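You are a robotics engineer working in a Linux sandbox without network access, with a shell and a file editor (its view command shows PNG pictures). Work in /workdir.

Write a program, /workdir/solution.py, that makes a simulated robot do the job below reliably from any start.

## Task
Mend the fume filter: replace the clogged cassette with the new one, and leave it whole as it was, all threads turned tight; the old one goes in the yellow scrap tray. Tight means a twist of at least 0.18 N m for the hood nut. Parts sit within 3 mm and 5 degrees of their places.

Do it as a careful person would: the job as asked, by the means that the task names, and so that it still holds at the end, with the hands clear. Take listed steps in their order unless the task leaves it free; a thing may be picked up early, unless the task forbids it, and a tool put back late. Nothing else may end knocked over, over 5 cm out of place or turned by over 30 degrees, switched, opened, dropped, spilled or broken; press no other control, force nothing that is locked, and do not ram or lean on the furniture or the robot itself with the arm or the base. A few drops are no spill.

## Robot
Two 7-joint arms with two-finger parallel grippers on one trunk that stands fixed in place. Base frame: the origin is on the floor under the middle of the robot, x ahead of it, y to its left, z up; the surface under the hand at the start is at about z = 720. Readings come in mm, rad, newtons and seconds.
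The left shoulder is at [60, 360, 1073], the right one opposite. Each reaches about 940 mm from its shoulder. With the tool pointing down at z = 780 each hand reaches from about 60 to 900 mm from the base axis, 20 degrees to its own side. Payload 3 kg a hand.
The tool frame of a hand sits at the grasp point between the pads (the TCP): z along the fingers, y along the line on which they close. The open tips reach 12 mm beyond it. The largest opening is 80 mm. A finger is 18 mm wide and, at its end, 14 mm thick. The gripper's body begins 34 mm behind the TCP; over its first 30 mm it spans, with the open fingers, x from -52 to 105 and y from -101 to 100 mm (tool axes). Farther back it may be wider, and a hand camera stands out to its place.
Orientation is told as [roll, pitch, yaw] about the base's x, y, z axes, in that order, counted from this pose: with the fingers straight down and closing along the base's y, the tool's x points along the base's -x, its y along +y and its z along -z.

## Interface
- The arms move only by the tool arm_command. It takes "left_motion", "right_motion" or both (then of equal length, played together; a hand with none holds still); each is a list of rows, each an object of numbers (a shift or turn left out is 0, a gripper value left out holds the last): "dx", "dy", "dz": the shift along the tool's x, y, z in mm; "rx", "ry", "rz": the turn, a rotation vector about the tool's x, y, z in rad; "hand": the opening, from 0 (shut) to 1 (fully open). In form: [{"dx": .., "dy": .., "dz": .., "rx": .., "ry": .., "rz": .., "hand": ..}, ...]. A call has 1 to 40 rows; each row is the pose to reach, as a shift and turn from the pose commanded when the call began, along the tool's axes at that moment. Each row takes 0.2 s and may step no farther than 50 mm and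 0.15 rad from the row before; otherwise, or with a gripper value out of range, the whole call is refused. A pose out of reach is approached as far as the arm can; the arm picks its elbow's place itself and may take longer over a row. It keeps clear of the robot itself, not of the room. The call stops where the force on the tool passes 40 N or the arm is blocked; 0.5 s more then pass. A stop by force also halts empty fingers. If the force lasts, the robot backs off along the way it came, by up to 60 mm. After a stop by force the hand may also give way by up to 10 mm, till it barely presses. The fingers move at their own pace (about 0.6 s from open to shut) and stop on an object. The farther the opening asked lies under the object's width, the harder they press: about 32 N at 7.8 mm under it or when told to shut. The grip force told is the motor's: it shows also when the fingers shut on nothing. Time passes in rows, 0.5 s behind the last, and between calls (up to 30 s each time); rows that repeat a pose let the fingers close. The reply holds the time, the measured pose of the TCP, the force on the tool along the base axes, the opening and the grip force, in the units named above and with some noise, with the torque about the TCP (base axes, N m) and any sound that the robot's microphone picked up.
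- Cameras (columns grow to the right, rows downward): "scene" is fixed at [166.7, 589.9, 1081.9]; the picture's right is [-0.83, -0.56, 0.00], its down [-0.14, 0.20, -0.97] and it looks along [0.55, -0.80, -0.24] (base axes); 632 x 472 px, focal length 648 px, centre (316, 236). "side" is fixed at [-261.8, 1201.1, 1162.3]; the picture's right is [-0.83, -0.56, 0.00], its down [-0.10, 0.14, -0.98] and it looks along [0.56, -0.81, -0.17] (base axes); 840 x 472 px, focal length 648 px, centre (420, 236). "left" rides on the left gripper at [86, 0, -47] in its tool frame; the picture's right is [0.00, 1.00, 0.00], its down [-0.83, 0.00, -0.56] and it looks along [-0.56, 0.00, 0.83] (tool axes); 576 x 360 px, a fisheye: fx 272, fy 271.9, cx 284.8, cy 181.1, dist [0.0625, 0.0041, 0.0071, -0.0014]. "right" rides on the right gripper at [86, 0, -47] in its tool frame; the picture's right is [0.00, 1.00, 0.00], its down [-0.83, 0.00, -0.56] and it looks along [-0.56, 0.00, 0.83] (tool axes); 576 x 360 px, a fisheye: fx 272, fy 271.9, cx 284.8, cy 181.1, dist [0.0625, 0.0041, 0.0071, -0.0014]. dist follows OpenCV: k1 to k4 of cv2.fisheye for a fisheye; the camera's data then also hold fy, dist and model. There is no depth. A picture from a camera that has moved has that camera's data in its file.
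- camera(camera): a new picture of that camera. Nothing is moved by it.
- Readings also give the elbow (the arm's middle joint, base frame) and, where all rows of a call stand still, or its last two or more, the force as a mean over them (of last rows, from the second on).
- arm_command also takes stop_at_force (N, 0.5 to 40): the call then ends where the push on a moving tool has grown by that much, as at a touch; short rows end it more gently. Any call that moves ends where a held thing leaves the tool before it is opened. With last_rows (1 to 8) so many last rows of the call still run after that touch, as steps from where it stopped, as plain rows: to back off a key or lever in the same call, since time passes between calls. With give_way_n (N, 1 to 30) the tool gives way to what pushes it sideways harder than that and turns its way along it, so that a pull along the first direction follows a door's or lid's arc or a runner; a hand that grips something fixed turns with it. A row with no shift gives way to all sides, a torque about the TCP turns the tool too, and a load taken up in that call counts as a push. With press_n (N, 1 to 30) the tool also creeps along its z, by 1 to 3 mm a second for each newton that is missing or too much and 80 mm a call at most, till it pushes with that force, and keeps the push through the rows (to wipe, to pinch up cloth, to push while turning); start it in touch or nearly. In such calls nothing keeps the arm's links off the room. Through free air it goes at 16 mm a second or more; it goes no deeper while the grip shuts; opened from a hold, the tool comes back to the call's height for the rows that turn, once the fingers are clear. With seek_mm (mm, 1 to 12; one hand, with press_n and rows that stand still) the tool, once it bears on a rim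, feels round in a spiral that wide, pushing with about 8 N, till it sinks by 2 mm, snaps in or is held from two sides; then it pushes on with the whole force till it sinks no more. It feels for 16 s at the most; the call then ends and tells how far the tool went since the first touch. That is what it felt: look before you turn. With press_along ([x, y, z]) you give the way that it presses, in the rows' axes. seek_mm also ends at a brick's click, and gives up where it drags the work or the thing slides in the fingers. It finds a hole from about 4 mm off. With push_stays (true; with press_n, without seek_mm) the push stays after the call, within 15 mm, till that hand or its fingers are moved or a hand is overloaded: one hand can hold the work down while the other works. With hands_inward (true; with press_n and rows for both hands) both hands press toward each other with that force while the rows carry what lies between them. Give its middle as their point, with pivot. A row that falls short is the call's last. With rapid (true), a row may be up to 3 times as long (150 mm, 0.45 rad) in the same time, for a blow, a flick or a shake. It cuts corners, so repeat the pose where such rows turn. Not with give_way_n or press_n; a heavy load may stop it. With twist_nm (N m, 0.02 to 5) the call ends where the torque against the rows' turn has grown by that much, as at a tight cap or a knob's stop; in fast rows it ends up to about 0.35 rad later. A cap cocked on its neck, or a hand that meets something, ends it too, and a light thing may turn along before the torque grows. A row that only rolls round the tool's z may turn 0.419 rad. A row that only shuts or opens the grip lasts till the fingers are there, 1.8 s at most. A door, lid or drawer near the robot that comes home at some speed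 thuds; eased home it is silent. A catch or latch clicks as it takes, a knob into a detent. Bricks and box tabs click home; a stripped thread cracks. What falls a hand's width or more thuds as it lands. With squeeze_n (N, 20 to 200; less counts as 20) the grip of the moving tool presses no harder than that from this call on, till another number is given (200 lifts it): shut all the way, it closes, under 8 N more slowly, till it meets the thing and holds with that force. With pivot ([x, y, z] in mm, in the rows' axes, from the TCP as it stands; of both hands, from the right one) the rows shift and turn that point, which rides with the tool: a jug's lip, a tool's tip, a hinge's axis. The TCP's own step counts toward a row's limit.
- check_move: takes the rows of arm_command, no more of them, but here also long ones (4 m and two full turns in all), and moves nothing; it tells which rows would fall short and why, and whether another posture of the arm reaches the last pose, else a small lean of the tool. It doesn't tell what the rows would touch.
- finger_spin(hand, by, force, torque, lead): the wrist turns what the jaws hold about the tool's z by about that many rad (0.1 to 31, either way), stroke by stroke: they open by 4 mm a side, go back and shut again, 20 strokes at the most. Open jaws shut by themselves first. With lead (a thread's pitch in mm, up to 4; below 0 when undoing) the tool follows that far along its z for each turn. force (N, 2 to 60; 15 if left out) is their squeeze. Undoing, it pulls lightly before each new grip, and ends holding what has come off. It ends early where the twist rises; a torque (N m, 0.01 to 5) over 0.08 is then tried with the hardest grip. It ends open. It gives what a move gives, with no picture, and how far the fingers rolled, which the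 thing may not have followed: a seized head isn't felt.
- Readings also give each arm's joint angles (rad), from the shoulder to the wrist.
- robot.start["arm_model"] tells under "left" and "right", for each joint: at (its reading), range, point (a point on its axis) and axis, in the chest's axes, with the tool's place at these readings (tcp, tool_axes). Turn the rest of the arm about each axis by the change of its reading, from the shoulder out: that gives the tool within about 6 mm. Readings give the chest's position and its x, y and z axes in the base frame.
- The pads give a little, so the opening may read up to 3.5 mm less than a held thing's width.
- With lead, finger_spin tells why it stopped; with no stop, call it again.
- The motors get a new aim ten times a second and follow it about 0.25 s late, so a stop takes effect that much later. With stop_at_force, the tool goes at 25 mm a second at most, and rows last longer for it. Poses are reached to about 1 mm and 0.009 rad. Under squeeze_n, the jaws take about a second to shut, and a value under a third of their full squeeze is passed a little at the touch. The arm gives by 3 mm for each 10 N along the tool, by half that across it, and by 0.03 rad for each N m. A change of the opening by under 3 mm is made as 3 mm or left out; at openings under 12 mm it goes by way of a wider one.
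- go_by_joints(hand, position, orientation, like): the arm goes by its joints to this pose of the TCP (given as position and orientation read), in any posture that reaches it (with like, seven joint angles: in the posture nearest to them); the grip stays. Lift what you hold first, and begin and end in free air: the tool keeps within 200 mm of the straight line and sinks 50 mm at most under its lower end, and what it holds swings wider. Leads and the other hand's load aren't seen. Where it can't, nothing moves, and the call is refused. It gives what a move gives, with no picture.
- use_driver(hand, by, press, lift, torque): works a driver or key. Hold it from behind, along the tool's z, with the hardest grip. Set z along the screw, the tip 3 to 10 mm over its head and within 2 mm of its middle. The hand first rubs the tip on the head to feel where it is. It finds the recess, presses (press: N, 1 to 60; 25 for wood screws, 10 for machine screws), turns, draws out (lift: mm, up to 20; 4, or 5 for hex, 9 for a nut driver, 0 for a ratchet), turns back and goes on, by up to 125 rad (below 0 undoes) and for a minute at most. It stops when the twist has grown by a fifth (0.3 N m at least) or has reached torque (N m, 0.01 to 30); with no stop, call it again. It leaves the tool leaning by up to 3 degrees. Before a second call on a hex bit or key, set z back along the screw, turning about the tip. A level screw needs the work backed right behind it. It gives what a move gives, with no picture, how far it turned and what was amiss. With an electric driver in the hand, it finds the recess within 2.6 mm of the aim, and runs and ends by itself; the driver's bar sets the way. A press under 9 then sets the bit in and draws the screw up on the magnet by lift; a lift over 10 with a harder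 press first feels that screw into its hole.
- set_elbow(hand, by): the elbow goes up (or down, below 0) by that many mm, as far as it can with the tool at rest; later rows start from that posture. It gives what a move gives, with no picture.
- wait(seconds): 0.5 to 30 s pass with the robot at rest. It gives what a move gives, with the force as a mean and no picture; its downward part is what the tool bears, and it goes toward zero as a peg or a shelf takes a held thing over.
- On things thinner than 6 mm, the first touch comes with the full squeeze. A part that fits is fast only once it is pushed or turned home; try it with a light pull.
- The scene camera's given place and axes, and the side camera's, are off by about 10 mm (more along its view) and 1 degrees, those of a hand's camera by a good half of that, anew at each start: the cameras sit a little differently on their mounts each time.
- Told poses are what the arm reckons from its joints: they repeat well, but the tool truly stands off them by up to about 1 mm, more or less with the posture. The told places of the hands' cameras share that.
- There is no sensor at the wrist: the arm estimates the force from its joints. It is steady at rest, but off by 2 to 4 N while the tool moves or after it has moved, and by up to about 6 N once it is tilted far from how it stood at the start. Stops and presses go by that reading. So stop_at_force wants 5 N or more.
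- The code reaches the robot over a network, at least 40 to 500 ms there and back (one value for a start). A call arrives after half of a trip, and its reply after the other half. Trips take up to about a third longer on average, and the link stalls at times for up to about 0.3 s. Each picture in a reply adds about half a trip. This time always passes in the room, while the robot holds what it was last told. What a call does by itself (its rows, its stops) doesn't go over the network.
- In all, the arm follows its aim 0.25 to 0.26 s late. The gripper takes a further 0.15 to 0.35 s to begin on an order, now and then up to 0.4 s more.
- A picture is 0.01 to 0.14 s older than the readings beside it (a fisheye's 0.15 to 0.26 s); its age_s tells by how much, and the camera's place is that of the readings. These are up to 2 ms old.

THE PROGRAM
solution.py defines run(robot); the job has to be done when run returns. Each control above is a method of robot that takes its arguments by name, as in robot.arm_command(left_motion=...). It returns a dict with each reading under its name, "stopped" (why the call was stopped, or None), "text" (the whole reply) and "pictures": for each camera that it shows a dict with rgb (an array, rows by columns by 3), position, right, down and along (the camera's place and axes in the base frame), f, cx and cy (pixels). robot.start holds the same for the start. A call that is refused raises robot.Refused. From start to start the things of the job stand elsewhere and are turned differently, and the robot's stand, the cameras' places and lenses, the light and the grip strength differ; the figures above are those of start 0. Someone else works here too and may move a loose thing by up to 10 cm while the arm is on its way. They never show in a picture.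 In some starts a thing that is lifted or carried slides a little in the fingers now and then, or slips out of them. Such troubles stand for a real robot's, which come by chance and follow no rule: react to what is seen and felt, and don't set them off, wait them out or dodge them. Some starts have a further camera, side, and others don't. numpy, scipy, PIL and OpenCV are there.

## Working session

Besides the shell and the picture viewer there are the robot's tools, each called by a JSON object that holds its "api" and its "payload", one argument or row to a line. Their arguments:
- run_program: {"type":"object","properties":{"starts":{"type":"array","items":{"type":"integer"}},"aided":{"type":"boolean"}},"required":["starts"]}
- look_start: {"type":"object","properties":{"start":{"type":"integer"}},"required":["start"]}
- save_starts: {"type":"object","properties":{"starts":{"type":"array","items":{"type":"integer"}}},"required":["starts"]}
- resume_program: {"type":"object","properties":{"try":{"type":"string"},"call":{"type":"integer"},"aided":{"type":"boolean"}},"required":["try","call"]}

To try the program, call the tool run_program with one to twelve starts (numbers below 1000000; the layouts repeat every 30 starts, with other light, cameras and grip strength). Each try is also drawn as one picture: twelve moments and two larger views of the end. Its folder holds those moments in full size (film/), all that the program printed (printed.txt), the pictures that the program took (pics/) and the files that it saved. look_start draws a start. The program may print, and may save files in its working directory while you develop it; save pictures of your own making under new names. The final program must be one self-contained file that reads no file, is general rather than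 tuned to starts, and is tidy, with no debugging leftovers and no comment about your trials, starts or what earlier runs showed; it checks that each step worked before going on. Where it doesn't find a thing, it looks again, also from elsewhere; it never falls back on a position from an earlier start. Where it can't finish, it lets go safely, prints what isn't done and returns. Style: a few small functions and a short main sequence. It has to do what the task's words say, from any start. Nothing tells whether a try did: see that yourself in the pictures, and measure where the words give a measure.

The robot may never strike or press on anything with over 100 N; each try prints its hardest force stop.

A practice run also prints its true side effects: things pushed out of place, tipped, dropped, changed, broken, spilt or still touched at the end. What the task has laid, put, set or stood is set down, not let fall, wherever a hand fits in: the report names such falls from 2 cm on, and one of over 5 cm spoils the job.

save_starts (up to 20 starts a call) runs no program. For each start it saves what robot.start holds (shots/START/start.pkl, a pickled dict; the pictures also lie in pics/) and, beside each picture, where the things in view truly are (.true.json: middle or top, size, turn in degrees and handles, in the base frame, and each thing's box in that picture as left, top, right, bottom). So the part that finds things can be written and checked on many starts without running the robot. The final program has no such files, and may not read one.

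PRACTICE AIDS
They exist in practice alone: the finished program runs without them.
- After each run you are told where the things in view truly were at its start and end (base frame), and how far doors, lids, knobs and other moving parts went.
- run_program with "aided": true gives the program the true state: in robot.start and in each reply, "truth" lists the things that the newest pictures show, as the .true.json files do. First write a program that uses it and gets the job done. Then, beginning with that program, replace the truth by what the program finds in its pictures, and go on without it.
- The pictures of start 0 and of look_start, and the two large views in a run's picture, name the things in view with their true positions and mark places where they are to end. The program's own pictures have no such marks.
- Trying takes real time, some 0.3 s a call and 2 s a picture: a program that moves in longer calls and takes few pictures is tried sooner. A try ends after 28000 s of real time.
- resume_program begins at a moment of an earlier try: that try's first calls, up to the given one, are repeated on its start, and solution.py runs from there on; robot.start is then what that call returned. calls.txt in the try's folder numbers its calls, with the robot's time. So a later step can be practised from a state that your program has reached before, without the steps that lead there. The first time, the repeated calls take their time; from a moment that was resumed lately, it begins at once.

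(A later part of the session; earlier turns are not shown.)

```bash
cd /workdir; cat src/d_job.py
```

```text
# ---------------------------------------------------------------- knowing the bench

def hand_points(opening):
    """Points on the underside of a hand with its fingers that far open."""
    body = [(x, y, 34) for x in (-38, 0, 38) for y in np.linspace(-101, 101, 11)]
    camera = [(x, y, 34) for x in np.linspace(-105, 52, 9) for y in (-20, 20)]
    fingers = [(x, side * (opening / 2 + out), z) for x in (-9, 9) for side in (-1, 1)
               for out, z in ((0, -12), (14, -12), (26, 12))]
    return np.array(body + camera + fingers)


def gap(points, top, half):
    """The least distance of each set of points from a box that stands on the table."""
    local = apply(np.linalg.inv(top), points)
    return np.maximum((abs(local[..., :2]) - half).max(-1), local[..., 2]).min(-1)


@dataclass
class Way:
    arm: Arm
    grip: np.ndarray
    goal: np.ndarray
    ease: float
    merit: float


class Bench:
    """The two arms, and what is known of the things before them."""

    def __init__(self, robot):
        self.arms = [Arm(robot, side) for side in ("left", "right")]
        self.filter = pose(700, 0, TABLE, np.pi / 2)  # till it is found, the middle of the arms' reach
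        self.nuts = [Thing("hood nut", NUT, pose(x, 0, 133), screwed=True) for x in (ROD, -ROD)]
        self.hood = Thing("inlet hood", HOOD, pose(z=118))
        self.fleece = Thing("fleece cassette", FLEECE, pose(z=110))
        self.clogged = Thing("clogged cassette", CLOGGED, pose(z=90))
        self.new = Thing("new cassette", NEW, pose(z=90))
        self.tray = Thing("scrap tray", TRAY)
        self.things = [*self.nuts, self.hood, self.fleece, self.clogged, self.new, self.tray]
        self.booked = {}  # room on the mat that is kept for a thing
        self.working = self.arms[1]

    def use(self, arm):
        """Make this the working arm and clear the other away."""
        for other in self.arms:
            if other is not arm and apart(other.pose, other.rest) > 20:
                other.travel(other.rest)
        self.working = arm
        return arm

    def nearest(self, place):
        return min(self.arms, key=lambda arm: apart(arm.shoulder, place))

    def find(self, arm, kind, places, span, taken=()):
        """Look for a thing near the places from where the hand is, then from all over the mat."""
        found = detect(arm.view(), kind, places, span, taken)
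        lookouts = [pose(*(self.filter @ pose(*spot))[:2, 3], TABLE + 350) for spot in LOOKOUTS]
        for lookout in sorted(lookouts, key=lambda p: apart(p, places[0])):
            if found is None:
                self.use(arm).travel(arm.within_reach(lookout))
                found = detect(arm.view(), kind, places, 450, taken)
        return found

    def locate(self, arm, thing, span=130):
        """Bring the thing's pose up to date: it may have been moved, or have fallen."""
        heights = [thing.pose[2, 3], TABLE + thing.kind.thick]
        if thing.seat is not None and apart(thing.pose, self.filter) < 120:
            heights += [TABLE + thing.seat[2, 3], ROD_TOP + thing.kind.thick]
        places = [level(thing.pose, z) for z in dict.fromkeys(np.round(heights))]
        taken = [t.pose for t in self.things if t is not thing and t.kind.tint == thing.kind.tint and t.pose is not None]
        found = self.find(arm, thing.kind, places, span, taken)
        if found is None:
            raise Stuck(f"the {thing.name} is nowhere to be seen")
        thing.pose = found

    def calibrate(self, arm):
        """Sight the two nuts from all round: that gives the camera's true place and the filter's."""
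        sightings = []
        for yaw, height, back in ((45, 200, 20), (0, 180, 20), (-45, 200, 20), (-90, 210, 0), (-150, 210, 10), (0, 320, 120)):
            hand = pose(*self.filter[:2, 3], TABLE + height, np.radians(yaw) * arm.sign) @ pose(-back)
            self.use(arm).travel(arm.within_reach(hand))
            view = arm.view()
            for nut in self.nuts:
                found = detect(view, NUT, [self.filter @ nut.seat], 45)
                if found is not None:
                    sightings.append((view.picture, nut.seat, view.project(found[:3, 3])))
        arm.mount, arm.filter = fit_mount(sightings, self.filter)

    def survey(self):
        nuts = self.find(self.arms[1], BOTH_NUTS, [raised(self.filter, 133)], 450)
        if nuts is None:
            raise Stuck("the filter is nowhere to be seen")
        self.filter = level(nuts, TABLE)
        for arm, loose in zip(self.arms[::-1], (self.tray, self.new)):
            self.calibrate(arm)
            loose.pose = raised(self.filter, loose.kind.thick)
            self.locate(arm, loose, 450)
        self.filter = self.nearest(self.filter).filter
        for thing in (*self.nuts, self.hood, self.fleece, self.clogged):
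            thing.pose = self.filter @ thing.seat
        self.book_spots()

    def boxes(self, without):
        loose = [(level(t.pose, t.pose[2, 3] + t.kind.tall), t.kind.half) for t in self.things if t is not without]
        fixed = [(10, (108, 12)), (50, (86, 42)), (126, (76, 28))]
        return loose + [(raised(self.filter, height), half) for height, half in fixed]

    def ease(self, arm, thing, places, grips):
        """The margin of reach and room (mm, 10 will do) for the thing at each place in each grip."""
        hands = places[:, None] @ grips
        points = apply(hands, hand_points(thing.kind.width + 24))
        feet = places[:, None, None, :3, 3] * [1, 1, 0]
        room = [np.where(gap(feet, *box) < 0, np.inf, gap(points, *box)) for box in self.boxes(thing)]
        return np.min([*room, arm.spare(hands)], axis=0).clip(max=10)

    def free_spot(self, thing, arms):
        """The poses of the thing at the best spot of the mat where these arms can handle it."""
        kind = thing.kind
        spots = np.array([pose(x, y, kind.thick, yaw) for x in np.arange(*MAT[:, 0], 10)
                          for y in np.arange(*MAT[:, 1], 10) for yaw in np.arange(0, 2 * np.pi / kind.turns, np.pi / 6)])
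        rims = apply(spots, outline(*kind.half, 1, z=-kind.thick, spacing=20)[:, :3])
        merit = -np.hypot(spots[:, 0, 3] / 50, (spots[:, 1, 3] - 30) / 20)
        on_mat = ((rims[..., :2] >= MAT[0]) & (rims[..., :2] <= MAT[1])).all(axis=(1, 2))
        spots, rims, merit = self.filter @ spots[on_mat], apply(self.filter, rims[on_mat]), merit[on_mat]
        room = np.min([gap(rims, *box) for box in self.boxes(thing)], axis=0)
        if room.max() < 6:
            raise Stuck(f"there is no room for the {thing.name}")
        spots, rims, merit = spots[room >= 6], rims[room >= 6], (merit + room.clip(max=20) / 2)[room >= 6]
        for other in self.things:
            if other is not thing:
                place, finger_room = self.booked.get(other, other.pose), (30, other.kind.width / 2 + 26)
                merit += 3 * np.minimum(gap(rims, place, other.kind.half), gap(rims, place, finger_room)).clip(max=12)
        for arm in arms:
            merit += 5 * self.ease(arm, thing, spots, kind.grips()[0][:kind.turns]).max(1)
        return spots[merit.argmax()] @ kind.ways_round()

    def book_spots(self):
        """Keep room for the large parts, and for a change of hands where no arm spans filter and tray."""
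        if max(min(arm.reach_left(t.pose) for t in (self.clogged, self.tray)) for arm in self.arms) < 0:
            self.booked[self.clogged] = self.free_spot(self.clogged, self.arms)[0]
        for thing in (self.fleece, self.hood):
            self.booked[thing] = self.free_spot(thing, [self.nearest(self.filter)])[0]

    def way(self, arm, thing, start, goals):
        """The arm's best way to carry the thing from start to one of the goals in one grip."""
        grips, cost = thing.kind.grips()
        ends = start[None], goals
        ease = np.minimum(*(self.ease(arm, thing, end, grips) for end in ends))
        wrists = sum(abs(arm.wrist_for(end[:, None] @ grips) - arm.WRIST_MIDDLE) for end in ends)
        stretch = sum(apart(arm.shoulder, end[0]) for end in ends)
        merit = ease - cost - wrists - stretch / 100 - apart(goals, goals[0])[:, None] / 5
        goal, grip = np.unravel_index(merit.argmax(), merit.shape)
        return Way(arm, grips[grip], goals[goal], ease[goal, grip], merit[goal, grip])

    def best_way(self, thing, target):
        """The better arm's way to one of the poses target(arm)."""
        return max((self.way(arm, thing, thing.pose, target(arm)) for arm in self.arms), key=lambda way: way.merit)

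    def detour(self, thing, target):
        """Where no one grip spans the way to target, the way to a spot for a new grip; else None."""
        direct = self.best_way(thing, target)
        if direct.ease >= 3:
            return None
        taker = self.best_way(thing, lambda arm: thing.pose[None]).arm
        putter = max(self.arms, key=lambda arm: self.way(arm, thing, target(arm)[0], target(arm)).merit)
        legs = [(self.way(taker, thing, thing.pose, spot[None]), self.way(putter, thing, spot, target(putter)))
                for spot in self.free_spot(thing, {taker, putter})]
        there, onward = max(legs, key=lambda pair: pair[0].merit + pair[1].merit)
        return there if min(there.ease, onward.ease) > direct.ease + 3 else None


# ---------------------------------------------------------------- handling

def unscrew(arm):
    if not any("come off" in arm.spin(-31, lead=-1.0) for _ in range(6)):
        raise Mishap("a hood nut does not come off")


def bears(arm, by):
    """Turn the nut down by that much at most; tells whether its twist has risen."""
    why = arm.spin(by, torque=TWIST)
    if why and "twist" not in why and "too hard" not in why:
        raise Mishap(f"turning a hood nut failed ({why})")
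    return bool(why)


def straddle(arm, thing, hand):
    """Put the open fingers round the thing."""
    arm.travel(raised(hand, 30 + thing.kind.tall / 2))
    arm.grip(thing.kind.width + 24)
    if arm.lower(hand, 5):
        raise Mishap(f"something is in the way at the {thing.name}")


def take(bench, arm, thing, grip):
    """Look at the thing from just above, grip it, unscrew it if need be, and lift it."""
    bench.use(arm).travel(raised(thing.pose @ grip, HOVER))
    arm.grip(thing.kind.width + 24)
    expected = thing.pose
    bench.locate(arm, thing)
    change = step_between(expected, thing.pose)
    if np.linalg.norm(change[:3]) > 15 or abs(change[5]) > 0.15:
        raise Mishap(f"the {thing.name} has moved")
    straddle(arm, thing, thing.pose @ grip)
    arm.grip(0)
    if abs(arm.width - thing.kind.width) > 3.5:
        raise Mishap(f"the fingers missed the {thing.name}")
    if thing.screwed:
        unscrew(arm)
        thing.screwed = False
    arm.load, arm.hold = thing, np.linalg.inv(grip)
    arm.rise()


def hold_over(arm, place):
    """Bring the load to place, allowing for how it lies in the fingers; returns how far it has slid."""
    kind, before = arm.load.kind, arm.hold
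    arm.travel(raised(place, 12) @ np.linalg.inv(before))
    seen = (apply(before, kind.edges[:, :3])[:, 0] < 0) | (kind.edges[:, 2] > 0) | (kind is NUT)
    turn = pose(yaw=heading(before))
    edges = np.hstack([apply(turn, kind.edges[seen, i:i + 3]) for i in (0, 3)])
    doubt = [0.5, 0.3, 4, 0, 0, 0] if kind is NUT else [6, 0.5, 4, 0, 0.08, 0.05 if kind is HOOD else 0.003]
    score, found = refine(arm.view(), edges, arm.pose @ before @ turn.T, doubt, 0.25)
    now = np.linalg.inv(arm.pose) @ found @ turn
    slide = np.linalg.norm(step_between(before, now) * [1, 1, 1, ROD, ROD, ROD])
    if score > 0.25 and slide > 4:
        arm.hold = now
    arm.go(place @ np.linalg.inv(arm.hold), 10)
    return slide if score > 0.25 else np.inf


def set_down(bench, arm, goal):
    thing = arm.load
    hold_over(arm, raised(goal, 28))
    arm.lower(raised(goal, -10) @ np.linalg.inv(arm.hold))
    if thing.pose[2, 3] > goal[2, 3] + 7:
        raise Mishap(f"something lies where the {thing.name} was to go")
    arm.release()
    arm.go(raised(arm.pose, HOVER), 15)
    thing.pose = level(thing.pose, goal[2, 3])
    bench.booked.pop(thing, None)
    bench.locate(arm, thing)


def put_in_tray(bench, arm, goal):
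    thing = arm.load
    set_down(bench, arm, goal)
    bench.locate(arm, bench.tray)
    ends = apply(np.linalg.inv(bench.tray.pose) @ thing.pose, thing.kind.edges[:, :3])
    if (abs(ends[:, :2]) > TRAY.half).any():
        raise Mishap(f"the {thing.name} is not in the tray")


def meet_rods(arm, goal, force, radius, play):
    """Lower the load onto the rods and feel it in, unless it has slid by more than play."""
    thing = arm.load
    if hold_over(arm, level(goal, ROD_TOP + thing.kind.thick + 6)) > play:
        raise Mishap(f"the {thing.name} has slid in the fingers")
    arm.lower(raised(goal, -3) @ np.linalg.inv(arm.hold), 2)
    if thing.pose[2, 3] > goal[2, 3] + 1.5:
        arm.seek(force, radius)


def check_seat(arm, thing, seat):
    """Lift the open hand and see that the thing lies level on its seat."""
    arm.go(raised(arm.pose, HOVER + 10), 15)
    doubt = [0.3, 0.3, 3, 0, 0, 0] if thing.kind is NUT else [2, 2, 3, 0.02, 0.03, 0.03]
    score, found = refine(arm.view(), thing.kind.edges, seat, doubt)
    miss = step_between(seat, found)
    thing.pose = seat
    if score < 0.35 or np.linalg.norm(miss[:3]) > 3.5 or np.linalg.norm(miss[3:]) > 0.06:
        raise Mishap(f"the {thing.name} is not on its seat")


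def put_on_rods(bench, arm, goal):
    thing = arm.load
    meet_rods(arm, goal, force=6, radius=5, play=12)
    if thing.pose[2, 3] > goal[2, 3] + 4:
        raise Mishap(f"the {thing.name} does not go down the rods")
    arm.release()
    check_seat(arm, thing, goal)


def start_thread(bench, arm, goal):
    nut = arm.load
    meet_rods(arm, goal, force=5, radius=4, play=4)
    arm.move(arm.pose @ pose(yaw=-2), press_n=5)
    if not arm.move(raised(arm.pose, 8), 2, stop_at_force=6):
        raise Mishap("a hood nut has not caught its thread")
    arm.release()
    nut.screwed = True
    arm.rise()


def recover(bench, thing):
    """Get the working hand free and empty, and see afresh where the thing is."""
    arm = bench.working
    if arm.load:
        arm.rise()
        spots = bench.free_spot(thing, [arm])
        set_down(bench, arm, spots[bench.ease(arm, thing, spots, np.linalg.inv(arm.hold)[None]).argmax()])
    else:
        arm.grip(max(arm.width, thing.kind.width) + 6)
        arm.rise()
        bench.locate(arm, thing)


def carry(bench, thing, way, put):
    take(bench, way.arm, thing, way.grip)
    put(bench, way.arm, way.goal)


def bring(bench, thing, target, put):
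    """Put the thing at one of the poses target(arm), by way of the mat if need be."""
    detour = bench.detour(thing, target)
    if detour:
        carry(bench, thing, detour, set_down)
    carry(bench, thing, bench.best_way(thing, target), put)


# ---------------------------------------------------------------- the job

def park(bench, thing):
    carry(bench, thing, bench.best_way(thing, lambda arm: bench.free_spot(thing, [arm])), set_down)


def scrap(bench, thing):
    tray = bench.tray
    arm = bench.use(bench.nearest(tray.pose))
    arm.travel(arm.within_reach(pose(*tray.pose[:2, 3], TRAVEL + 20)))
    bench.locate(arm, tray)
    inside = np.array([pose(x, 0, -1) @ way for x in (0, -10, 10) for way in thing.kind.ways_round()])
    bring(bench, thing, lambda arm: tray.pose @ inside, put_in_tray)


def refit(bench, thing):
    ways = thing.kind.ways_round()[:1 if thing in (bench.hood, bench.fleece) else None]
    bring(bench, thing, lambda arm: arm.filter @ thing.seat @ ways, start_thread if thing.kind is NUT else put_on_rods)


def tighten(bench, nut):
    """Run the nut down till it bears, nip it up, and feel that it turns no more."""
    way = bench.best_way(nut, lambda arm: arm.filter @ nut.seat[None])
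    arm, hand = bench.use(way.arm), raised(way.goal @ way.grip, 1)
    straddle(arm, nut, hand)
    for _ in range(8):
        down = bears(arm, 31)
        arm.go(hand)
        if down:
            arm.grip(0)
            arm.move(hand @ pose(yaw=-NIP))
            arm.release()
            if bears(arm, 0.6):
                return check_seat(arm, nut, way.goal)
    raise Mishap("a hood nut does not get tight")


def persist(bench, step, thing):
    """Do a step; where it goes wrong, free the hand, look again and try anew."""
    for attempt in range(TRIES):
        try:
            if attempt:
                recover(bench, thing)
            return step(bench, thing)
        except Mishap as mishap:
            print(f"Trying again: {mishap}.")
    raise Stuck(f"no try with the {thing.name} worked")


def clear_away(bench):
    for arm in sorted(bench.arms, key=lambda a: a is not bench.working):
        try:
            if arm.load:
                recover(bench, arm.load)
            arm.grip(arm.width + 6)
            arm.rise()
            arm.travel(arm.rest)
        except (Mishap, Stuck) as why:
            print(f"The {arm.side} hand is not clear: {why}.")


def run(robot):
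    bench = Bench(robot)
    steps = [(park, thing) for thing in (*bench.nuts, bench.hood, bench.fleece)] + [(scrap, bench.clogged)]
    steps += [(refit, thing) for thing in (bench.new, bench.fleece, bench.hood, *bench.nuts[::-1])]
    steps += [(tighten, nut) for nut in (*bench.nuts, bench.nuts[0])]
    try:
        bench.survey()
        while steps:
            persist(bench, *steps[0])
            steps.pop(0)
    except (Mishap, Stuck, robot.Refused) as why:
        print(f"Stopped: {why}. Not done:", ", ".join(f"{step.__name__} {thing.name}" for step, thing in steps))
    clear_away(bench)
```

```bash
cd /workdir; cat dev/hooks.py
```

```text
# ================= development hooks =================
_log = open("log.txt", "w")
_state = {"t": 0.0, "truth": [], "calls": 0, "text": "", "reply": {}, "goal": np.eye(4)}
def _p(*a):
    print("%6.1f #%d" % (_state["t"], _state["calls"]), *a, file=_log, flush=True)
def _f(v, n=1):
    return "[" + " ".join(("%." + str(n) + "f") % x for x in v) + "]"
def _pose(P):
    e = np.degrees(Rotation.from_matrix(P[:3, :3]).as_euler("xyz"))
    return _f(P[:3, 3]) + _f(e)
def _true(thing):
    name = {"scrap tray": "yellow scrap tray"}.get(thing.name, thing.name)
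    c = [t for t in _state["truth"] if t.get("name") == name and "centre" in t]
    if not c:
        return "no truth"
    mid = thing.pose @ [0, 0, (thing.kind.tall - thing.kind.thick) / 2, 1]
    t = min(c, key=lambda t: np.linalg.norm(np.array(t["centre"]) - mid[:3]))
    return "est-true %s dyaw %.1f tilt %s" % (_f(mid[:3] - t["centre"]), (np.degrees(heading(thing.pose)) - t.get("yaw", 0) + 90) % 180 - 90, t.get("tilt"))
class _Robot:
    def __init__(self, r):
        self._r = r; self.start = r.start; self.Refused = r.Refused
    def __getattr__(self, name):
        f = getattr(self._r, name)
        def call(**k):
            _state["calls"] += 1
            try:
                r = f(**k)
            except self._r.Refused as e:
                _p("REFUSED", name, e); raise
            _state["t"] = r.get("time_s", _state["t"]); _state["truth"] = r.get("truth", _state["truth"]); _state["text"] = r.get("text", ""); _state["reply"] = r if "left_position" in r else _state["reply"]
            if r.get("stopped") and name == "arm_command" and "stop_at_force" not in k and "seek_mm" not in k:
                _p("STOP", r["stopped"])
            if "thud" in r.get("text", "") or "crack" in r.get("text", ""):
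                _p("SOUND", [l for l in r["text"].splitlines() if "thud" in l or "crack" in l])
            if _state["t"] > 2300 and not _state.get("late"):
                _state["late"] = 1; raise Stuck("dev time limit")
            return r
        return call
def _wrap(owner, name, after=None, before=None):
    f = getattr(owner, name) if owner else globals()[name]
    def g(*a, **k):
        if before: before(*a, **k)
        try:
            r = f(*a, **k)
        except (Mishap, Stuck) as e:
            if not getattr(e, "_seen", 0): _p("!!", type(e).__name__, e, "in", name)
            e._seen = 1; raise
        if after: after(r, *a, **k)
        return r
    setattr(owner, name, g) if owner else globals().__setitem__(name, g)
def _ft(arm):
    r = _state["reply"]; return "F" + _f(r[arm.side + "_wrist_force"]) + " M" + _f(r[arm.side + "_moment"], 2) + " w %.1f" % arm.width
_wrap(None, "persist", before=lambda b, s, t: _p("=====", s.__name__, t.name))
_wrap(None, "recover", before=lambda b, t: _p("--- recover", t.name))
_wrap(None, "carry", before=lambda b, t, w, put: _p("carry", w.arm.side, "grip", _pose(w.grip), "goal", _pose(w.goal), "ease %.1f" % w.ease, put.__name__))
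_wrap(None, "search", after=lambda r, v, k, near, span, taken=(): span > 50 and (r[0] < 0.55) and _p("   search z %.0f span %.0f -> %.2f" % (near[2, 3], span, r[0])))
_wrap(None, "refine", after=lambda r, v, e, g, d, finest=0.5: d[2] > 0 and _p("   refine %.2f" % r[0], _f(step_between(g, r[1]) * [1, 1, 1, 57.3, 57.3, 57.3])))
_wrap(None, "fit_mount", after=lambda r, s, g: _p("mount", len(s), _f(r[0] * [1, 1, 1, 57.3, 57.3, 57.3], 2), "filter", _pose(r[1])))
_wrap(Bench, "locate", after=lambda r, b, arm, t, span=130: _p("  locate", t.name, _pose(t.pose), _true(t)))
_wrap(None, "take", after=lambda r, b, arm, t, g: _p("  taken", _ft(arm), _true(t)))
_wrap(None, "hold_over", after=lambda r, arm, place: _p("  hold_over slide %.1f" % r, "hold", _pose(arm.hold), _true(arm.load)))
_wrap(Arm, "lower", after=lambda r, arm, goal, step=3: _p("  lower", r, "off", _f((arm.pose - goal)[:3, 3]), _ft(arm), _true(arm.load) if arm.load else ""))
_wrap(Arm, "seek", after=lambda r, arm, f, rad: _p("  seek", arm.stopped, _pose(arm.pose), _state["reply"].get("the %s tool went since the first touch" % arm.side), _ft(arm)))
def _yaws():
    return [(int(t["yaw"]), int(t["centre"][2])) for t in sorted([t for t in _state["truth"] if t.get("name") == "hood nut"], key=lambda t: -t["centre"][1])]
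_wrap(Arm, "spin", after=lambda r, arm, by, **k: _p("  spin", by, "rolled", _state["reply"].get("fingers rolled"), _state["reply"].get("strokes"), r[:40], _pose(arm.pose), _yaws(), "CRACK" if "crack" in _state["text"] else ""))
_wrap(None, "check_seat", after=lambda r, arm, t, seat: _p("  seated", _true(t), _yaws()))
_wrap(Arm, "move", after=lambda r, arm, goal, step=35, **k: (("press_n" in k) or (goal[2, 3] > 860 and "stop_at_force" in k and step == 2)) and _p("  move", k, r, _pose(arm.pose), _ft(arm)))
for _n in ("straddle", "set_down", "put_in_tray", "meet_rods", "put_on_rods", "start_thread", "tighten", "unscrew", "bears"):
    _wrap(None, _n)
_wrap(Arm, "go", before=lambda arm, goal, step=35: _state.__setitem__("goal", goal), after=lambda r, arm, goal, step=35: np.linalg.norm((goal - arm.pose)[:3, 3]) > 2.5 and _p("  go short", _pose(goal), _pose(arm.pose)))
_run = run
def run(robot):
    try:
        _run(_Robot(robot))
    finally:
        _p("END last goal", _pose(_state["goal"]))
```

```bash
cd /workdir; ls runs/016_start0; grep -n "" runs/016_start0/log.txt | sed -n '1,400p' | cut -c1-190 | tail -n 120
```

```text
calls.txt
film.png
log.txt
printed.txt
solution.py
81: 688.8 #179   go short [725.0 -19.3 874.2][0.1 -0.3 -89.8] [724.6 -19.2 870.3][-0.2 0.2 -89.8]
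82: 690.0 #181    refine 0.69 [0.3 0.5 1.3 -0.3 0.2 0.3]
83: 690.0 #181   seated est-true [-0.1 0.2 0.0] dyaw 0.1 tilt 0 [(-180, 727), (-30, 727)]
84: 690.0 #181 ===== refit fleece cassette
85: 690.0 #181 carry right grip [-4.0 0.0 -1.0][0.0 0.0 0.0] goal [725.2 -32.4 830.0][0.0 0.0 89.9] ease 10.0 g
86: 702.7 #188   locate fleece cassette [602.0 -114.2 740.0][0.0 0.0 0.1] est-true [1.0 -3.2 0.0] dyaw 0.1 tilt 0
87: 707.8 #191   lower False off [0.0 -0.1 0.2] F[-0.1 -1.9 0.2] M[-0.05 0.05 0.11] w 79.9 
88: 714.0 #193   taken F[1.0 -1.5 -0.5] M[0.00 0.22 -0.07] w 55.3 est-true [0.4 -1.4 1.0] dyaw -0.2 tilt 0
89: 719.7 #197    refine 0.66 [-1.2 -0.5 -0.1 0.0 -0.2 0.4]
90: 721.3 #198   hold_over slide 1.4 hold [4.0 0.0 1.0][0.0 0.0 0.0] est-true [-0.3 -1.2 -0.1] dyaw -0.2 tilt 1
91: 726.5 #199   lower False off [0.1 0.5 2.9] F[-3.2 -0.3 5.0] M[-0.28 0.15 -0.11] w 55.3 est-true [0.3 -0.9 -0.1] dyaw -0.1 tilt 0
92: 729.9 #201   go short [725.3 -36.0 893.8][0.1 0.3 89.8] [725.5 -37.5 891.8][0.0 0.3 90.2]
93: 731.0 #203    refine 0.56 [-1.0 -0.8 -0.5 0.6 -0.0 0.1]
94: 731.0 #203   seated est-true [0.2 -1.4 0.0] dyaw -0.1 tilt 0 [(-180, 727), (-30, 727)]
95: 731.0 #203 ===== refit inlet hood
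96: 731.0 #203 carry right grip [0.0 0.0 15.0][0.0 0.0 0.0] goal [725.2 -32.4 838.0][0.0 0.0 89.9] ease 10.0 g
97: 738.6 #209   locate inlet hood [588.8 -282.4 728.0][0.0 0.0 89.6] est-true [-0.2 -2.4 0.0] dyaw -0.4 tilt 0
98: 744.4 #212   lower False off [0.6 0.7 -0.2] F[-0.3 -1.4 1.0] M[0.04 -0.03 0.15] w 58.2 
99: 750.2 #214   taken F[-0.3 -2.5 -0.6] M[0.21 0.01 0.01] w 35.1 est-true [-0.6 -2.1 -0.2] dyaw -0.2 tilt 0
100: 755.2 #218    refine 0.56 [0.1 -1.6 0.8 0.0 -1.9 -0.7]
101: 756.9 #219   hold_over slide 2.9 hold [0.0 0.0 -15.0][0.0 0.0 0.0] est-true [-0.5 -1.9 -0.8] dyaw 0.2 tilt 0
102: 760.5 #220   lower True off [0.1 0.4 2.3] F[-0.9 -2.5 0.6] M[0.14 0.02 0.09] w 35.1 est-true [0.3 -2.0 -0.7] dyaw 0.2 tilt 0
103: 764.5 #224    refine 0.59 [-0.3 -0.2 0.0 0.3 -0.8 0.6]
104: 764.5 #224   seated est-true [0.2 -2.4 0.0] dyaw -0.1 tilt 0 [(-180, 727), (-30, 727)]
105: 764.5 #224 ===== refit hood nut
106: 764.5 #224 carry right grip [0.0 0.0 0.0][0.0 0.0 0.0] goal [725.1 -98.4 853.0][0.0 0.0 59.9] ease 10.0 g
107: 772.9 #229   locate hood nut [584.1 25.4 735.0][0.0 0.0 -0.2] est-true [1.1 -2.6 0.5] dyaw -0.2 tilt 0
108: 777.2 #232   lower False off [-1.3 0.4 0.3] F[-1.1 -0.3 0.4] M[-0.03 -0.18 0.08] w 49.1 
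109: 782.9 #234   taken F[0.9 -2.0 -1.8] M[-0.07 0.12 0.01] w 25.1 est-true [0.8 -1.3 0.6] dyaw -0.4 tilt 0
110: 787.5 #238    refine 0.72 [-1.8 -0.9 -0.1 -0.0 -0.0 -0.0]
111: 789.0 #239   hold_over slide 2.1 hold [0.0 0.0 0.0][0.0 0.0 0.0] est-true [-0.3 -1.5 0.3] dyaw -0.9 tilt 0
112: 790.8 #240   lower True off [-0.5 0.2 9.9] F[-1.2 -1.6 0.6] M[-0.04 -0.17 0.27] w 25.1 est-true [-0.4 -2.2 1.4] dyaw 0.1 tilt 0
113: 796.9 #241   seek stopped in row 2 (right hand): it sank and bears again, or is held from two sides; the commanded pose is now the measured one [724.6 -98.2 859.9][0.1 0.0 60.1] [0.0, 0
114: 800.9 #242   move {'press_n': 5} False [724.7 -96.8 859.9][0.1 0.0 -54.4] F[-0.3 3.5 4.2] M[-0.22 0.11 0.10] w 25.1
115: 802.3 #243   move {'stop_at_force': 6} True [724.7 -96.8 859.9][0.1 0.0 -54.5] F[-1.0 1.4 1.4] M[-0.17 0.06 0.05] w 25.1
116: 804.6 #245 ===== refit hood nut
117: 804.6 #245 carry left grip [0.0 0.0 0.0][0.0 0.0 -150.0] goal [724.8 35.2 853.0][0.0 0.0 90.1] ease 5.3 g
118: 817.0 #251    search z 853 span 130 -> 0.00
119: 817.0 #251    search z 861 span 130 -> 0.00
120: 817.0 #251   locate hood nut [626.0 -12.8 735.0][0.0 0.0 149.8] est-true [-0.0 -0.8 0.5] dyaw -0.2 tilt 0
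121: 821.6 #254   lower False off [-0.7 0.2 0.3] F[-0.3 0.6 0.4] M[-0.18 -0.05 0.08] w 49.3 
122: 827.1 #256   taken F[0.0 -0.2 -0.4] M[-0.07 -0.09 -0.09] w 24.9 est-true [-0.2 -0.9 0.4] dyaw -0.1 tilt 1
123: 831.5 #260    refine 0.71 [-2.6 0.4 1.7 0.0 -0.0 0.0]
124: 833.0 #261   hold_over slide 3.1 hold [-0.0 -0.0 0.0][0.0 0.0 150.0] est-true [-0.4 -0.5 0.0] dyaw 0.7 tilt 1
125: 835.0 #262   lower True off [-0.0 -0.1 9.2] F[0.6 0.0 0.7] M[-0.06 0.02 0.04] w 25.1 est-true [-0.2 -0.9 0.7] dyaw 0.2 tilt 0
126: 838.2 #263   seek stopped in row 2 (left hand): it sank and bears again, or is held from two sides; the commanded pose is now the measured one [724.8 35.1 859.2][0.0 0.2 -59.8] [0.0, 0.
127: 842.4 #264   move {'press_n': 5} False [724.5 35.2 858.9][-0.1 0.0 -174.2] F[-4.3 2.9 7.1] M[-0.08 -0.05 0.19] w 24.9
128: 844.1 #265   move {'stop_at_force': 6} True [724.4 35.2 858.9][-0.1 0.1 -174.2] F[-1.2 0.6 -1.1] M[-0.07 -0.07 0.15] w 24.9
129: 846.4 #267 ===== g hood nut
130: 858.4 #272   lower False off [-0.1 0.1 0.0] F[0.1 -0.4 0.6] M[0.07 -0.02 0.19] w 48.9 
131: 924.5 #273   spin 31 rolled 20.42 7  [724.7 35.8 851.1][0.2 0.2 119.5] [(61, 848), (126, 851)] 
132: 994.6 #276   spin 31 rolled 15.097 7 the twist at the wrist rose to the torqu [724.8 35.2 851.9][0.0 0.1 -86.2] [(-119, 845), (126, 851)] 
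133:1014.9 #281   spin 0.6 rolled 0.035 2 the twist at the wrist rose to the torqu [724.6 35.4 853.1][-0.5 0.2 3.0] [(-148, 845), (126, 851)] 
134:1017.7 #284    refine 0.74 [-0.3 0.8 1.5 0.0 0.0 -0.0]
135:1017.7 #284   seated est-true [-0.2 -0.8 0.5] dyaw 58.1 tilt 0 [(-148, 845), (126, 851)]
136:1017.7 #284 ===== g hood nut
137:1032.6 #290   lower False off [0.5 0.3 0.4] F[0.1 -1.7 0.6] M[-0.01 0.02 0.09] w 49.0 
138:1097.6 #291   spin 31 rolled 20.595 7  [725.0 -97.1 857.6][0.4 -0.8 -100.4] [(-148, 845), (20, 848)] 
139:1167.6 #294   spin 31 rolled 14.818 7 the twist at the wrist rose to the torqu [725.2 -97.5 856.3][0.4 -0.1 84.2] [(-144, 845), (-126, 845)] 
140:1188.0 #299   spin 0.6 rolled 0.017 2 the twist at the wrist rose to the torqu [724.8 -97.4 853.7][-0.1 0.2 155.3] [(-144, 845), (-145, 845)] 
141:1190.8 #302    refine 0.73 [-0.8 -2.0 3.3 0.0 0.0 -0.0]
142:1190.8 #302 !! Mishap the hood nut is not on its seat in check_seat
143:1190.8 #302 --- recover hood nut
144:1193.9 #305    search z 735 span 130 -> 0.24
145:1193.9 #305   locate hood nut [725.0 -98.2 853.0][0.0 0.0 89.9] est-true [-0.0 -2.2 0.5] dyaw 54.9 tilt 0
146:1202.2 #309   lower False off [-0.4 0.2 -0.7] F[1.0 -2.1 0.5] M[-0.12 0.22 0.09] w 49.0 
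147:1216.3 #310   spin 31 rolled 0.541 2 the twist at the wrist rose to the torqu [724.8 -98.6 854.2][0.1 0.1 81.5] [(-144, 845), (-155, 845)] 
148:1233.9 #315   spin 0.6 rolled 0.017 2 the twist at the wrist rose to the torqu [724.1 -97.8 854.5][-0.1 -0.3 34.9] [(-144, 845), (-147, 845)] 
149:1236.7 #318    refine 0.75 [-1.3 2.0 4.1 0.0 0.0 -0.0]
150:1236.7 #318 !! Mishap the hood nut is not on its seat in check_seat
151:1236.7 #318 --- recover hood nut
152:1239.8 #321    search z 735 span 130 -> 0.26
153:1239.8 #321   locate hood nut [725.5 -98.0 853.0][0.0 0.0 89.9] est-true [0.5 -2.0 0.5] dyaw 56.9 tilt 0
154:1246.2 #325   lower False off [-0.6 -0.4 0.5] F[-0.1 -2.6 -0.1] M[0.18 -0.06 0.02] w 49.0 
155:1258.2 #326   spin 31 rolled 0.017 2 the twist at the wrist rose to the torqu [724.1 -98.7 854.2][0.1 -0.1 59.5] [(-144, 845), (-151, 845)] 
156:1275.7 #331   spin 0.6 rolled 0.017 2 the twist at the wrist rose to the torqu [724.6 -97.4 854.2][-0.1 -0.1 28.9] [(-144, 845), (-151, 845)] 
157:1278.5 #334    refine 0.75 [-0.8 2.1 3.7 0.0 0.0 -0.0]
158:1278.5 #334 !! Mishap the hood nut is not on its seat in check_seat
159:1278.5 #334 --- recover hood nut
160:1281.5 #337    search z 735 span 130 -> 0.30
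161:1281.5 #337   locate hood nut [725.4 -97.9 853.0][0.0 0.0 89.9] est-true [0.4 -1.9 0.5] dyaw 60.9 tilt 0
162:1288.3 #341   lower False off [0.0 -0.5 -0.9] F[0.0 -0.6 0.7] M[-0.09 0.07 0.19] w 49.0 
163:1300.1 #342   spin 31 rolled 0.017 2 the twist at the wrist rose to the torqu [724.8 -97.9 853.2][0.2 -0.1 58.8] [(-144, 845), (-152, 845)] 
164:1317.6 #347   spin 0.6 rolled 0.017 2 the twist at the wrist rose to the torqu [725.1 -97.3 853.6][-0.2 -0.1 24.4] [(-144, 845), (-155, 845)] 
165:1320.4 #350    refine 0.75 [-1.2 2.5 4.4 0.0 0.0 -0.0]
166:1320.4 #350 !! Mishap the hood nut is not on its seat in check_seat
167:1320.4 #350 --- recover hood nut
168:1323.4 #353    search z 735 span 130 -> 0.31
169:1323.4 #353   locate hood nut [725.4 -98.3 853.0][0.0 0.0 89.9] est-true [0.4 -2.3 0.5] dyaw 64.9 tilt 0
170:1330.3 #357   lower False off [-0.3 -0.1 -1.1] F[0.3 -1.1 0.7] M[-0.09 0.06 0.24] w 49.0 
171:1342.5 #358   spin 31 rolled 0.035 2 the twist at the wrist rose to the torqu [723.9 -98.8 853.6][0.0 0.1 54.3] [(-144, 845), (-155, 845)] 
172:1361.0 #363   spin 0.6 rolled 0.157 2 the twist at the wrist rose to the torqu [724.5 -97.5 853.7][-0.2 -0.1 21.4] [(-144, 845), (-156, 845)] 
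173:1363.8 #366    refine 0.75 [-0.5 1.8 3.4 0.0 0.0 -0.0]
174:1363.8 #366 !! Mishap the hood nut is not on its seat in check_seat
175:1363.8 #366 --- recover hood nut
176:1366.6 #369    search z 735 span 130 -> 0.26
177:1366.6 #369   locate hood nut [725.5 -98.0 853.0][0.0 0.0 89.9] est-true [0.5 -2.0 0.5] dyaw 65.9 tilt 0
178:1373.6 #373   lower False off [0.0 0.2 0.2] F[0.1 -1.2 -0.2] M[-0.10 -0.09 0.11] w 49.0 
179:1385.6 #374   spin 31 rolled 0.017 2 the twist at the wrist rose to the torqu [724.5 -97.8 853.9][0.1 -0.1 53.5] [(-144, 845), (-156, 845)] 
180:1403.0 #379   spin 0.6 rolled 0.017 2 the twist at the wrist rose to the torqu [724.6 -97.3 853.9][-0.1 0.1 33.9] [(-144, 845), (-156, 845)] 
181:1405.8 #382    refine 0.75 [-0.6 1.5 3.2 0.0 0.0 -0.0]
182:1405.8 #382 !! Mishap the hood nut is not on its seat in check_seat
183:1405.8 #382 --- recover hood nut
184:1408.7 #385    search z 735 span 130 -> 0.30
185:1408.7 #385   locate hood nut [725.5 -98.0 853.0][0.0 0.0 89.9] est-true [0.5 -2.0 0.5] dyaw 65.9 tilt 0
186:1414.7 #389   lower False off [-0.1 -0.1 -0.4] F[-0.2 -2.6 -1.3] M[0.05 0.05 0.19] w 49.6 
187:1426.9 #390   spin 31 rolled 0.035 2 the twist at the wrist rose to the torqu [724.4 -98.4 853.8][0.0 -0.1 53.7] [(-144, 845), (-156, 845)] 
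188:1444.5 #395   spin 0.6 rolled 0.157 2 the twist at the wrist rose to the torqu [724.2 -97.5 854.3][-0.0 0.3 21.8] [(-144, 845), (-157, 845)] 
189:1447.3 #398    refine 0.75 [-0.8 2.7 4.7 0.0 0.0 -0.0]
190:1447.3 #398 !! Mishap the hood nut is not on its seat in check_seat
191:1447.3 #398 --- recover hood nut
192:1450.4 #401    search z 735 span 130 -> 0.27
193:1450.4 #401   locate hood nut [725.5 -97.9 853.0][0.0 0.0 89.9] est-true [0.5 -1.9 0.5] dyaw 66.9 tilt 0
194:1457.0 #405   lower False off [0.1 -0.1 -0.1] F[-1.3 -1.5 2.0] M[0.00 -0.20 0.08] w 49.0 
195:1469.0 #406   spin 31 rolled 0.035 2 the twist at the wrist rose to the torqu [724.6 -98.0 854.1][0.2 -0.4 52.0] [(-144, 845), (-157, 845)] 
196:1486.9 #411   spin 0.6 rolled 0.017 2 the twist at the wrist rose to the torqu [724.3 -97.5 854.0][0.0 -0.2 24.0] [(-144, 845), (-157, 845)] 
197:1489.7 #414    refine 0.75 [-0.8 2.5 4.2 0.0 0.0 -0.0]
198:1489.7 #414 !! Mishap the hood nut is not on its seat in check_seat
199:1489.7 #414 !! Stuck no try with the hood nut worked in persist
200:1497.1 #418 END last goal [380.0 350.0 1100.0][0.0 0.0 0.0]
```

```bash
cd /workdir; cut -c1-200 runs/016_start20/log.txt | sed -n '1,90p'
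```

```text
  33.7 #21 mount 12 [-2.75 2.03 11.99 0.23 0.03 0.18] filter [775.4 -30.5 720.0][0.0 0.0 90.0]
  35.6 #23   locate scrap tray [669.8 -174.7 745.0][0.0 0.0 109.9] est-true [0.8 -0.7 0.5] dyaw -0.1 tilt 0
  71.6 #42 mount 12 [-0.59 1.18 -5.88 0.06 0.36 0.02] filter [775.8 -30.6 720.0][0.0 0.0 90.2]
  73.6 #44    search z 810 span 450 -> 0.26
  73.6 #44    search z 866 span 450 -> 0.25
  73.6 #44   locate new cassette [734.0 196.0 740.0][0.0 0.0 168.6] est-true [0.0 -0.0 0.0] dyaw 0.6 tilt 0
  73.6 #44 ===== park hood nut
  73.6 #44 carry left grip [0.0 0.0 0.0][0.0 0.0 -150.0] goal [780.4 119.5 735.0][0.0 0.0 60.0] ease 10.0 g
  87.8 #48    search z 735 span 130 -> 0.24
  87.8 #48   locate hood nut [775.9 35.3 853.0][0.0 0.0 90.0] est-true [0.9 -0.7 0.5] dyaw -0.0 tilt 0
  92.7 #51   lower False off [-0.4 0.2 -0.2] F[-0.5 2.7 1.5] M[-0.23 0.07 0.37] w 49.0 
 161.5 #53   spin -31 rolled -15.01 6  [775.1 36.5 855.4][0.1 0.2 80.6] [(50, 848), (-90, 845)] 
 237.3 #54   spin -31 rolled -15.708 6  [775.3 36.4 858.5][-0.6 0.8 81.6] [(-129, 850), (-90, 845)] 
 283.1 #55   spin -31 rolled -9.425 4 it has come off its thread and is still  [774.9 35.9 865.3][-1.1 0.7 81.8] [(51, 857), (-90, 845)] 
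 284.6 #56   taken F[-1.0 1.2 -0.2] M[-0.01 -0.01 0.07] w 24.8 est-true [-0.4 0.2 0.7] dyaw 0.8 tilt 2
 294.2 #61    refine 0.59 [-2.4 0.5 1.4 -0.0 0.0 0.0]
 295.7 #62   hold_over slide 2.9 hold [-0.0 -0.0 0.0][0.0 0.0 150.0] est-true [0.3 0.4 0.2] dyaw -0.0 tilt 1
 298.9 #63   lower True off [0.6 0.3 10.5] F[0.5 1.2 -0.8] M[-0.10 0.11 0.21] w 24.8 est-true [-0.0 -0.2 0.0] dyaw -0.0 tilt 1
 303.1 #67   locate hood nut [779.9 118.5 735.0][0.0 0.0 60.0] est-true [0.9 -0.5 0.5] dyaw -0.0 tilt 0
 303.1 #67 ===== park hood nut
 303.1 #67 carry right grip [0.0 0.0 0.0][0.0 0.0 -30.0] goal [780.3 -230.5 735.0][0.0 0.0 30.0] ease 10.0 g
 316.4 #73    search z 735 span 130 -> 0.30
 316.4 #73   locate hood nut [775.4 -96.3 853.0][0.0 0.0 90.0] est-true [0.4 -0.3 0.5] dyaw -0.0 tilt 0
 321.1 #76   lower False off [0.0 -0.1 0.4] F[0.3 -0.9 -0.3] M[0.23 0.05 0.07] w 49.0 
 389.0 #78   spin -31 rolled -15.533 6  [774.9 -95.7 856.2][0.0 0.6 -129.8] [(-120, 727), (80, 848)] 
 465.0 #79   spin -31 rolled -15.708 6  [774.9 -95.8 860.3][-0.6 0.3 -129.7] [(-120, 727), (-100, 850)] 
 510.6 #80   spin -31 rolled -9.25 4 it has come off its thread and is still  [775.0 -95.7 866.7][-0.1 -0.2 -139.5] [(-120, 727), (70, 857)] 
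 512.1 #81   taken F[-0.2 -1.7 -0.4] M[0.18 -0.03 0.01] w 24.8 est-true [0.6 0.1 2.4] dyaw 0.5 tilt 1
 523.2 #86    refine 0.58 [-2.1 -1.1 -1.0 -0.0 -0.0 0.0]
 524.8 #87   hold_over slide 2.5 hold [0.0 0.0 0.0][0.0 0.0 30.0] est-true [-0.2 0.7 2.9] dyaw 0.2 tilt 1
 527.8 #88   lower True off [1.0 -0.1 12.7] F[-1.1 0.5 1.4] M[0.01 -0.09 0.05] w 24.8 est-true [-0.7 0.4 2.2] dyaw 0.7 tilt 1
 531.8 #92   locate hood nut [780.6 -231.9 735.0][0.0 0.0 29.7] est-true [0.6 -0.9 0.5] dyaw 0.7 tilt 0
 531.8 #92 ===== park inlet hood
 531.8 #92 carry right grip [0.0 0.0 15.0][0.0 0.0 0.0] goal [720.3 -340.5 728.0][0.0 0.0 -0.0] ease 10.0 g
 540.6 #97    search z 838 span 130 -> 0.52
 540.6 #97    search z 728 span 130 -> 0.26
 540.6 #97    search z 854 span 130 -> 0.34
 540.6 #97   locate inlet hood [775.2 -30.8 838.0][0.0 0.0 90.0] est-true [0.2 -0.8 0.0] dyaw -0.0 tilt 0
 547.5 #100   lower False off [0.3 -0.1 -0.3] F[-0.2 -0.8 0.7] M[0.18 -0.11 0.04] w 58.8 
 551.1 #102   taken F[-0.9 0.2 -1.1] M[0.06 -0.25 0.03] w 35.0 est-true [0.3 -1.4 -0.4] dyaw 0.0 tilt 0
 555.9 #104 STOP stopped in row 4 (right hand): the force on the tool passed its limit at 86 N (the readings are from after the stop); the commanded pose is now the measured one
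 555.9 #104 !! Mishap the right hand did not get where it was sent in go
 555.9 #104 --- recover inlet hood
 565.7 #108 STOP stopped in row 3 (right hand): the force on the tool passed its limit at 78 N (the readings are from after the stop); the commanded pose is now the measured one
 565.7 #108 !! Mishap the right hand did not get where it was sent in go
 565.7 #108 --- recover inlet hood
 568.9 #110 STOP stopped in row 4 (right hand): the force on the tool passed its limit at 86 N (the readings are from after the stop); the commanded pose is now the measured one
 568.9 #110 !! Mishap the right hand did not get where it was sent in go
 568.9 #110 --- recover inlet hood
 572.0 #112 STOP stopped in row 3 (right hand): the force on the tool passed its limit at 56 N (the readings are from after the stop); the commanded pose is now the measured one
 572.0 #112 !! Mishap the right hand did not get where it was sent in go
 572.0 #112 --- recover inlet hood
 575.0 #114 STOP stopped in row 3 (right hand): the force on the tool passed its limit at 72 N (the readings are from after the stop); the commanded pose is now the measured one
 575.0 #114 !! Mishap the right hand did not get where it was sent in go
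 575.0 #114 --- recover inlet hood
 578.2 #116 STOP stopped in row 5 (right hand): the force on the tool passed its limit at 81 N (the readings are from after the stop); the commanded pose is now the measured one
 578.2 #116 !! Mishap the right hand did not get where it was sent in go
 578.2 #116 --- recover inlet hood
 581.4 #118 STOP stopped in row 4 (right hand): the force on the tool passed its limit at 80 N (the readings are from after the stop); the commanded pose is now the measured one
 581.4 #118 !! Mishap the right hand did not get where it was sent in go
 581.4 #118 --- recover inlet hood
 584.6 #120 STOP stopped in row 4 (right hand): the force on the tool passed its limit at 72 N (the readings are from after the stop); the commanded pose is now the measured one
 584.6 #120 !! Mishap the right hand did not get where it was sent in go
 584.6 #120 !! Stuck no try with the inlet hood worked in persist
 584.6 #120 --- recover inlet hood
 587.5 #122 STOP stopped in row 3 (right hand): the force on the tool passed its limit at 54 N (the readings are from after the stop); the commanded pose is now the measured one
 587.5 #122 !! Mishap the right hand did not get where it was sent in go
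 590.0 #124 END last goal [380.0 350.0 1100.0][0.0 0.0 0.0]
```

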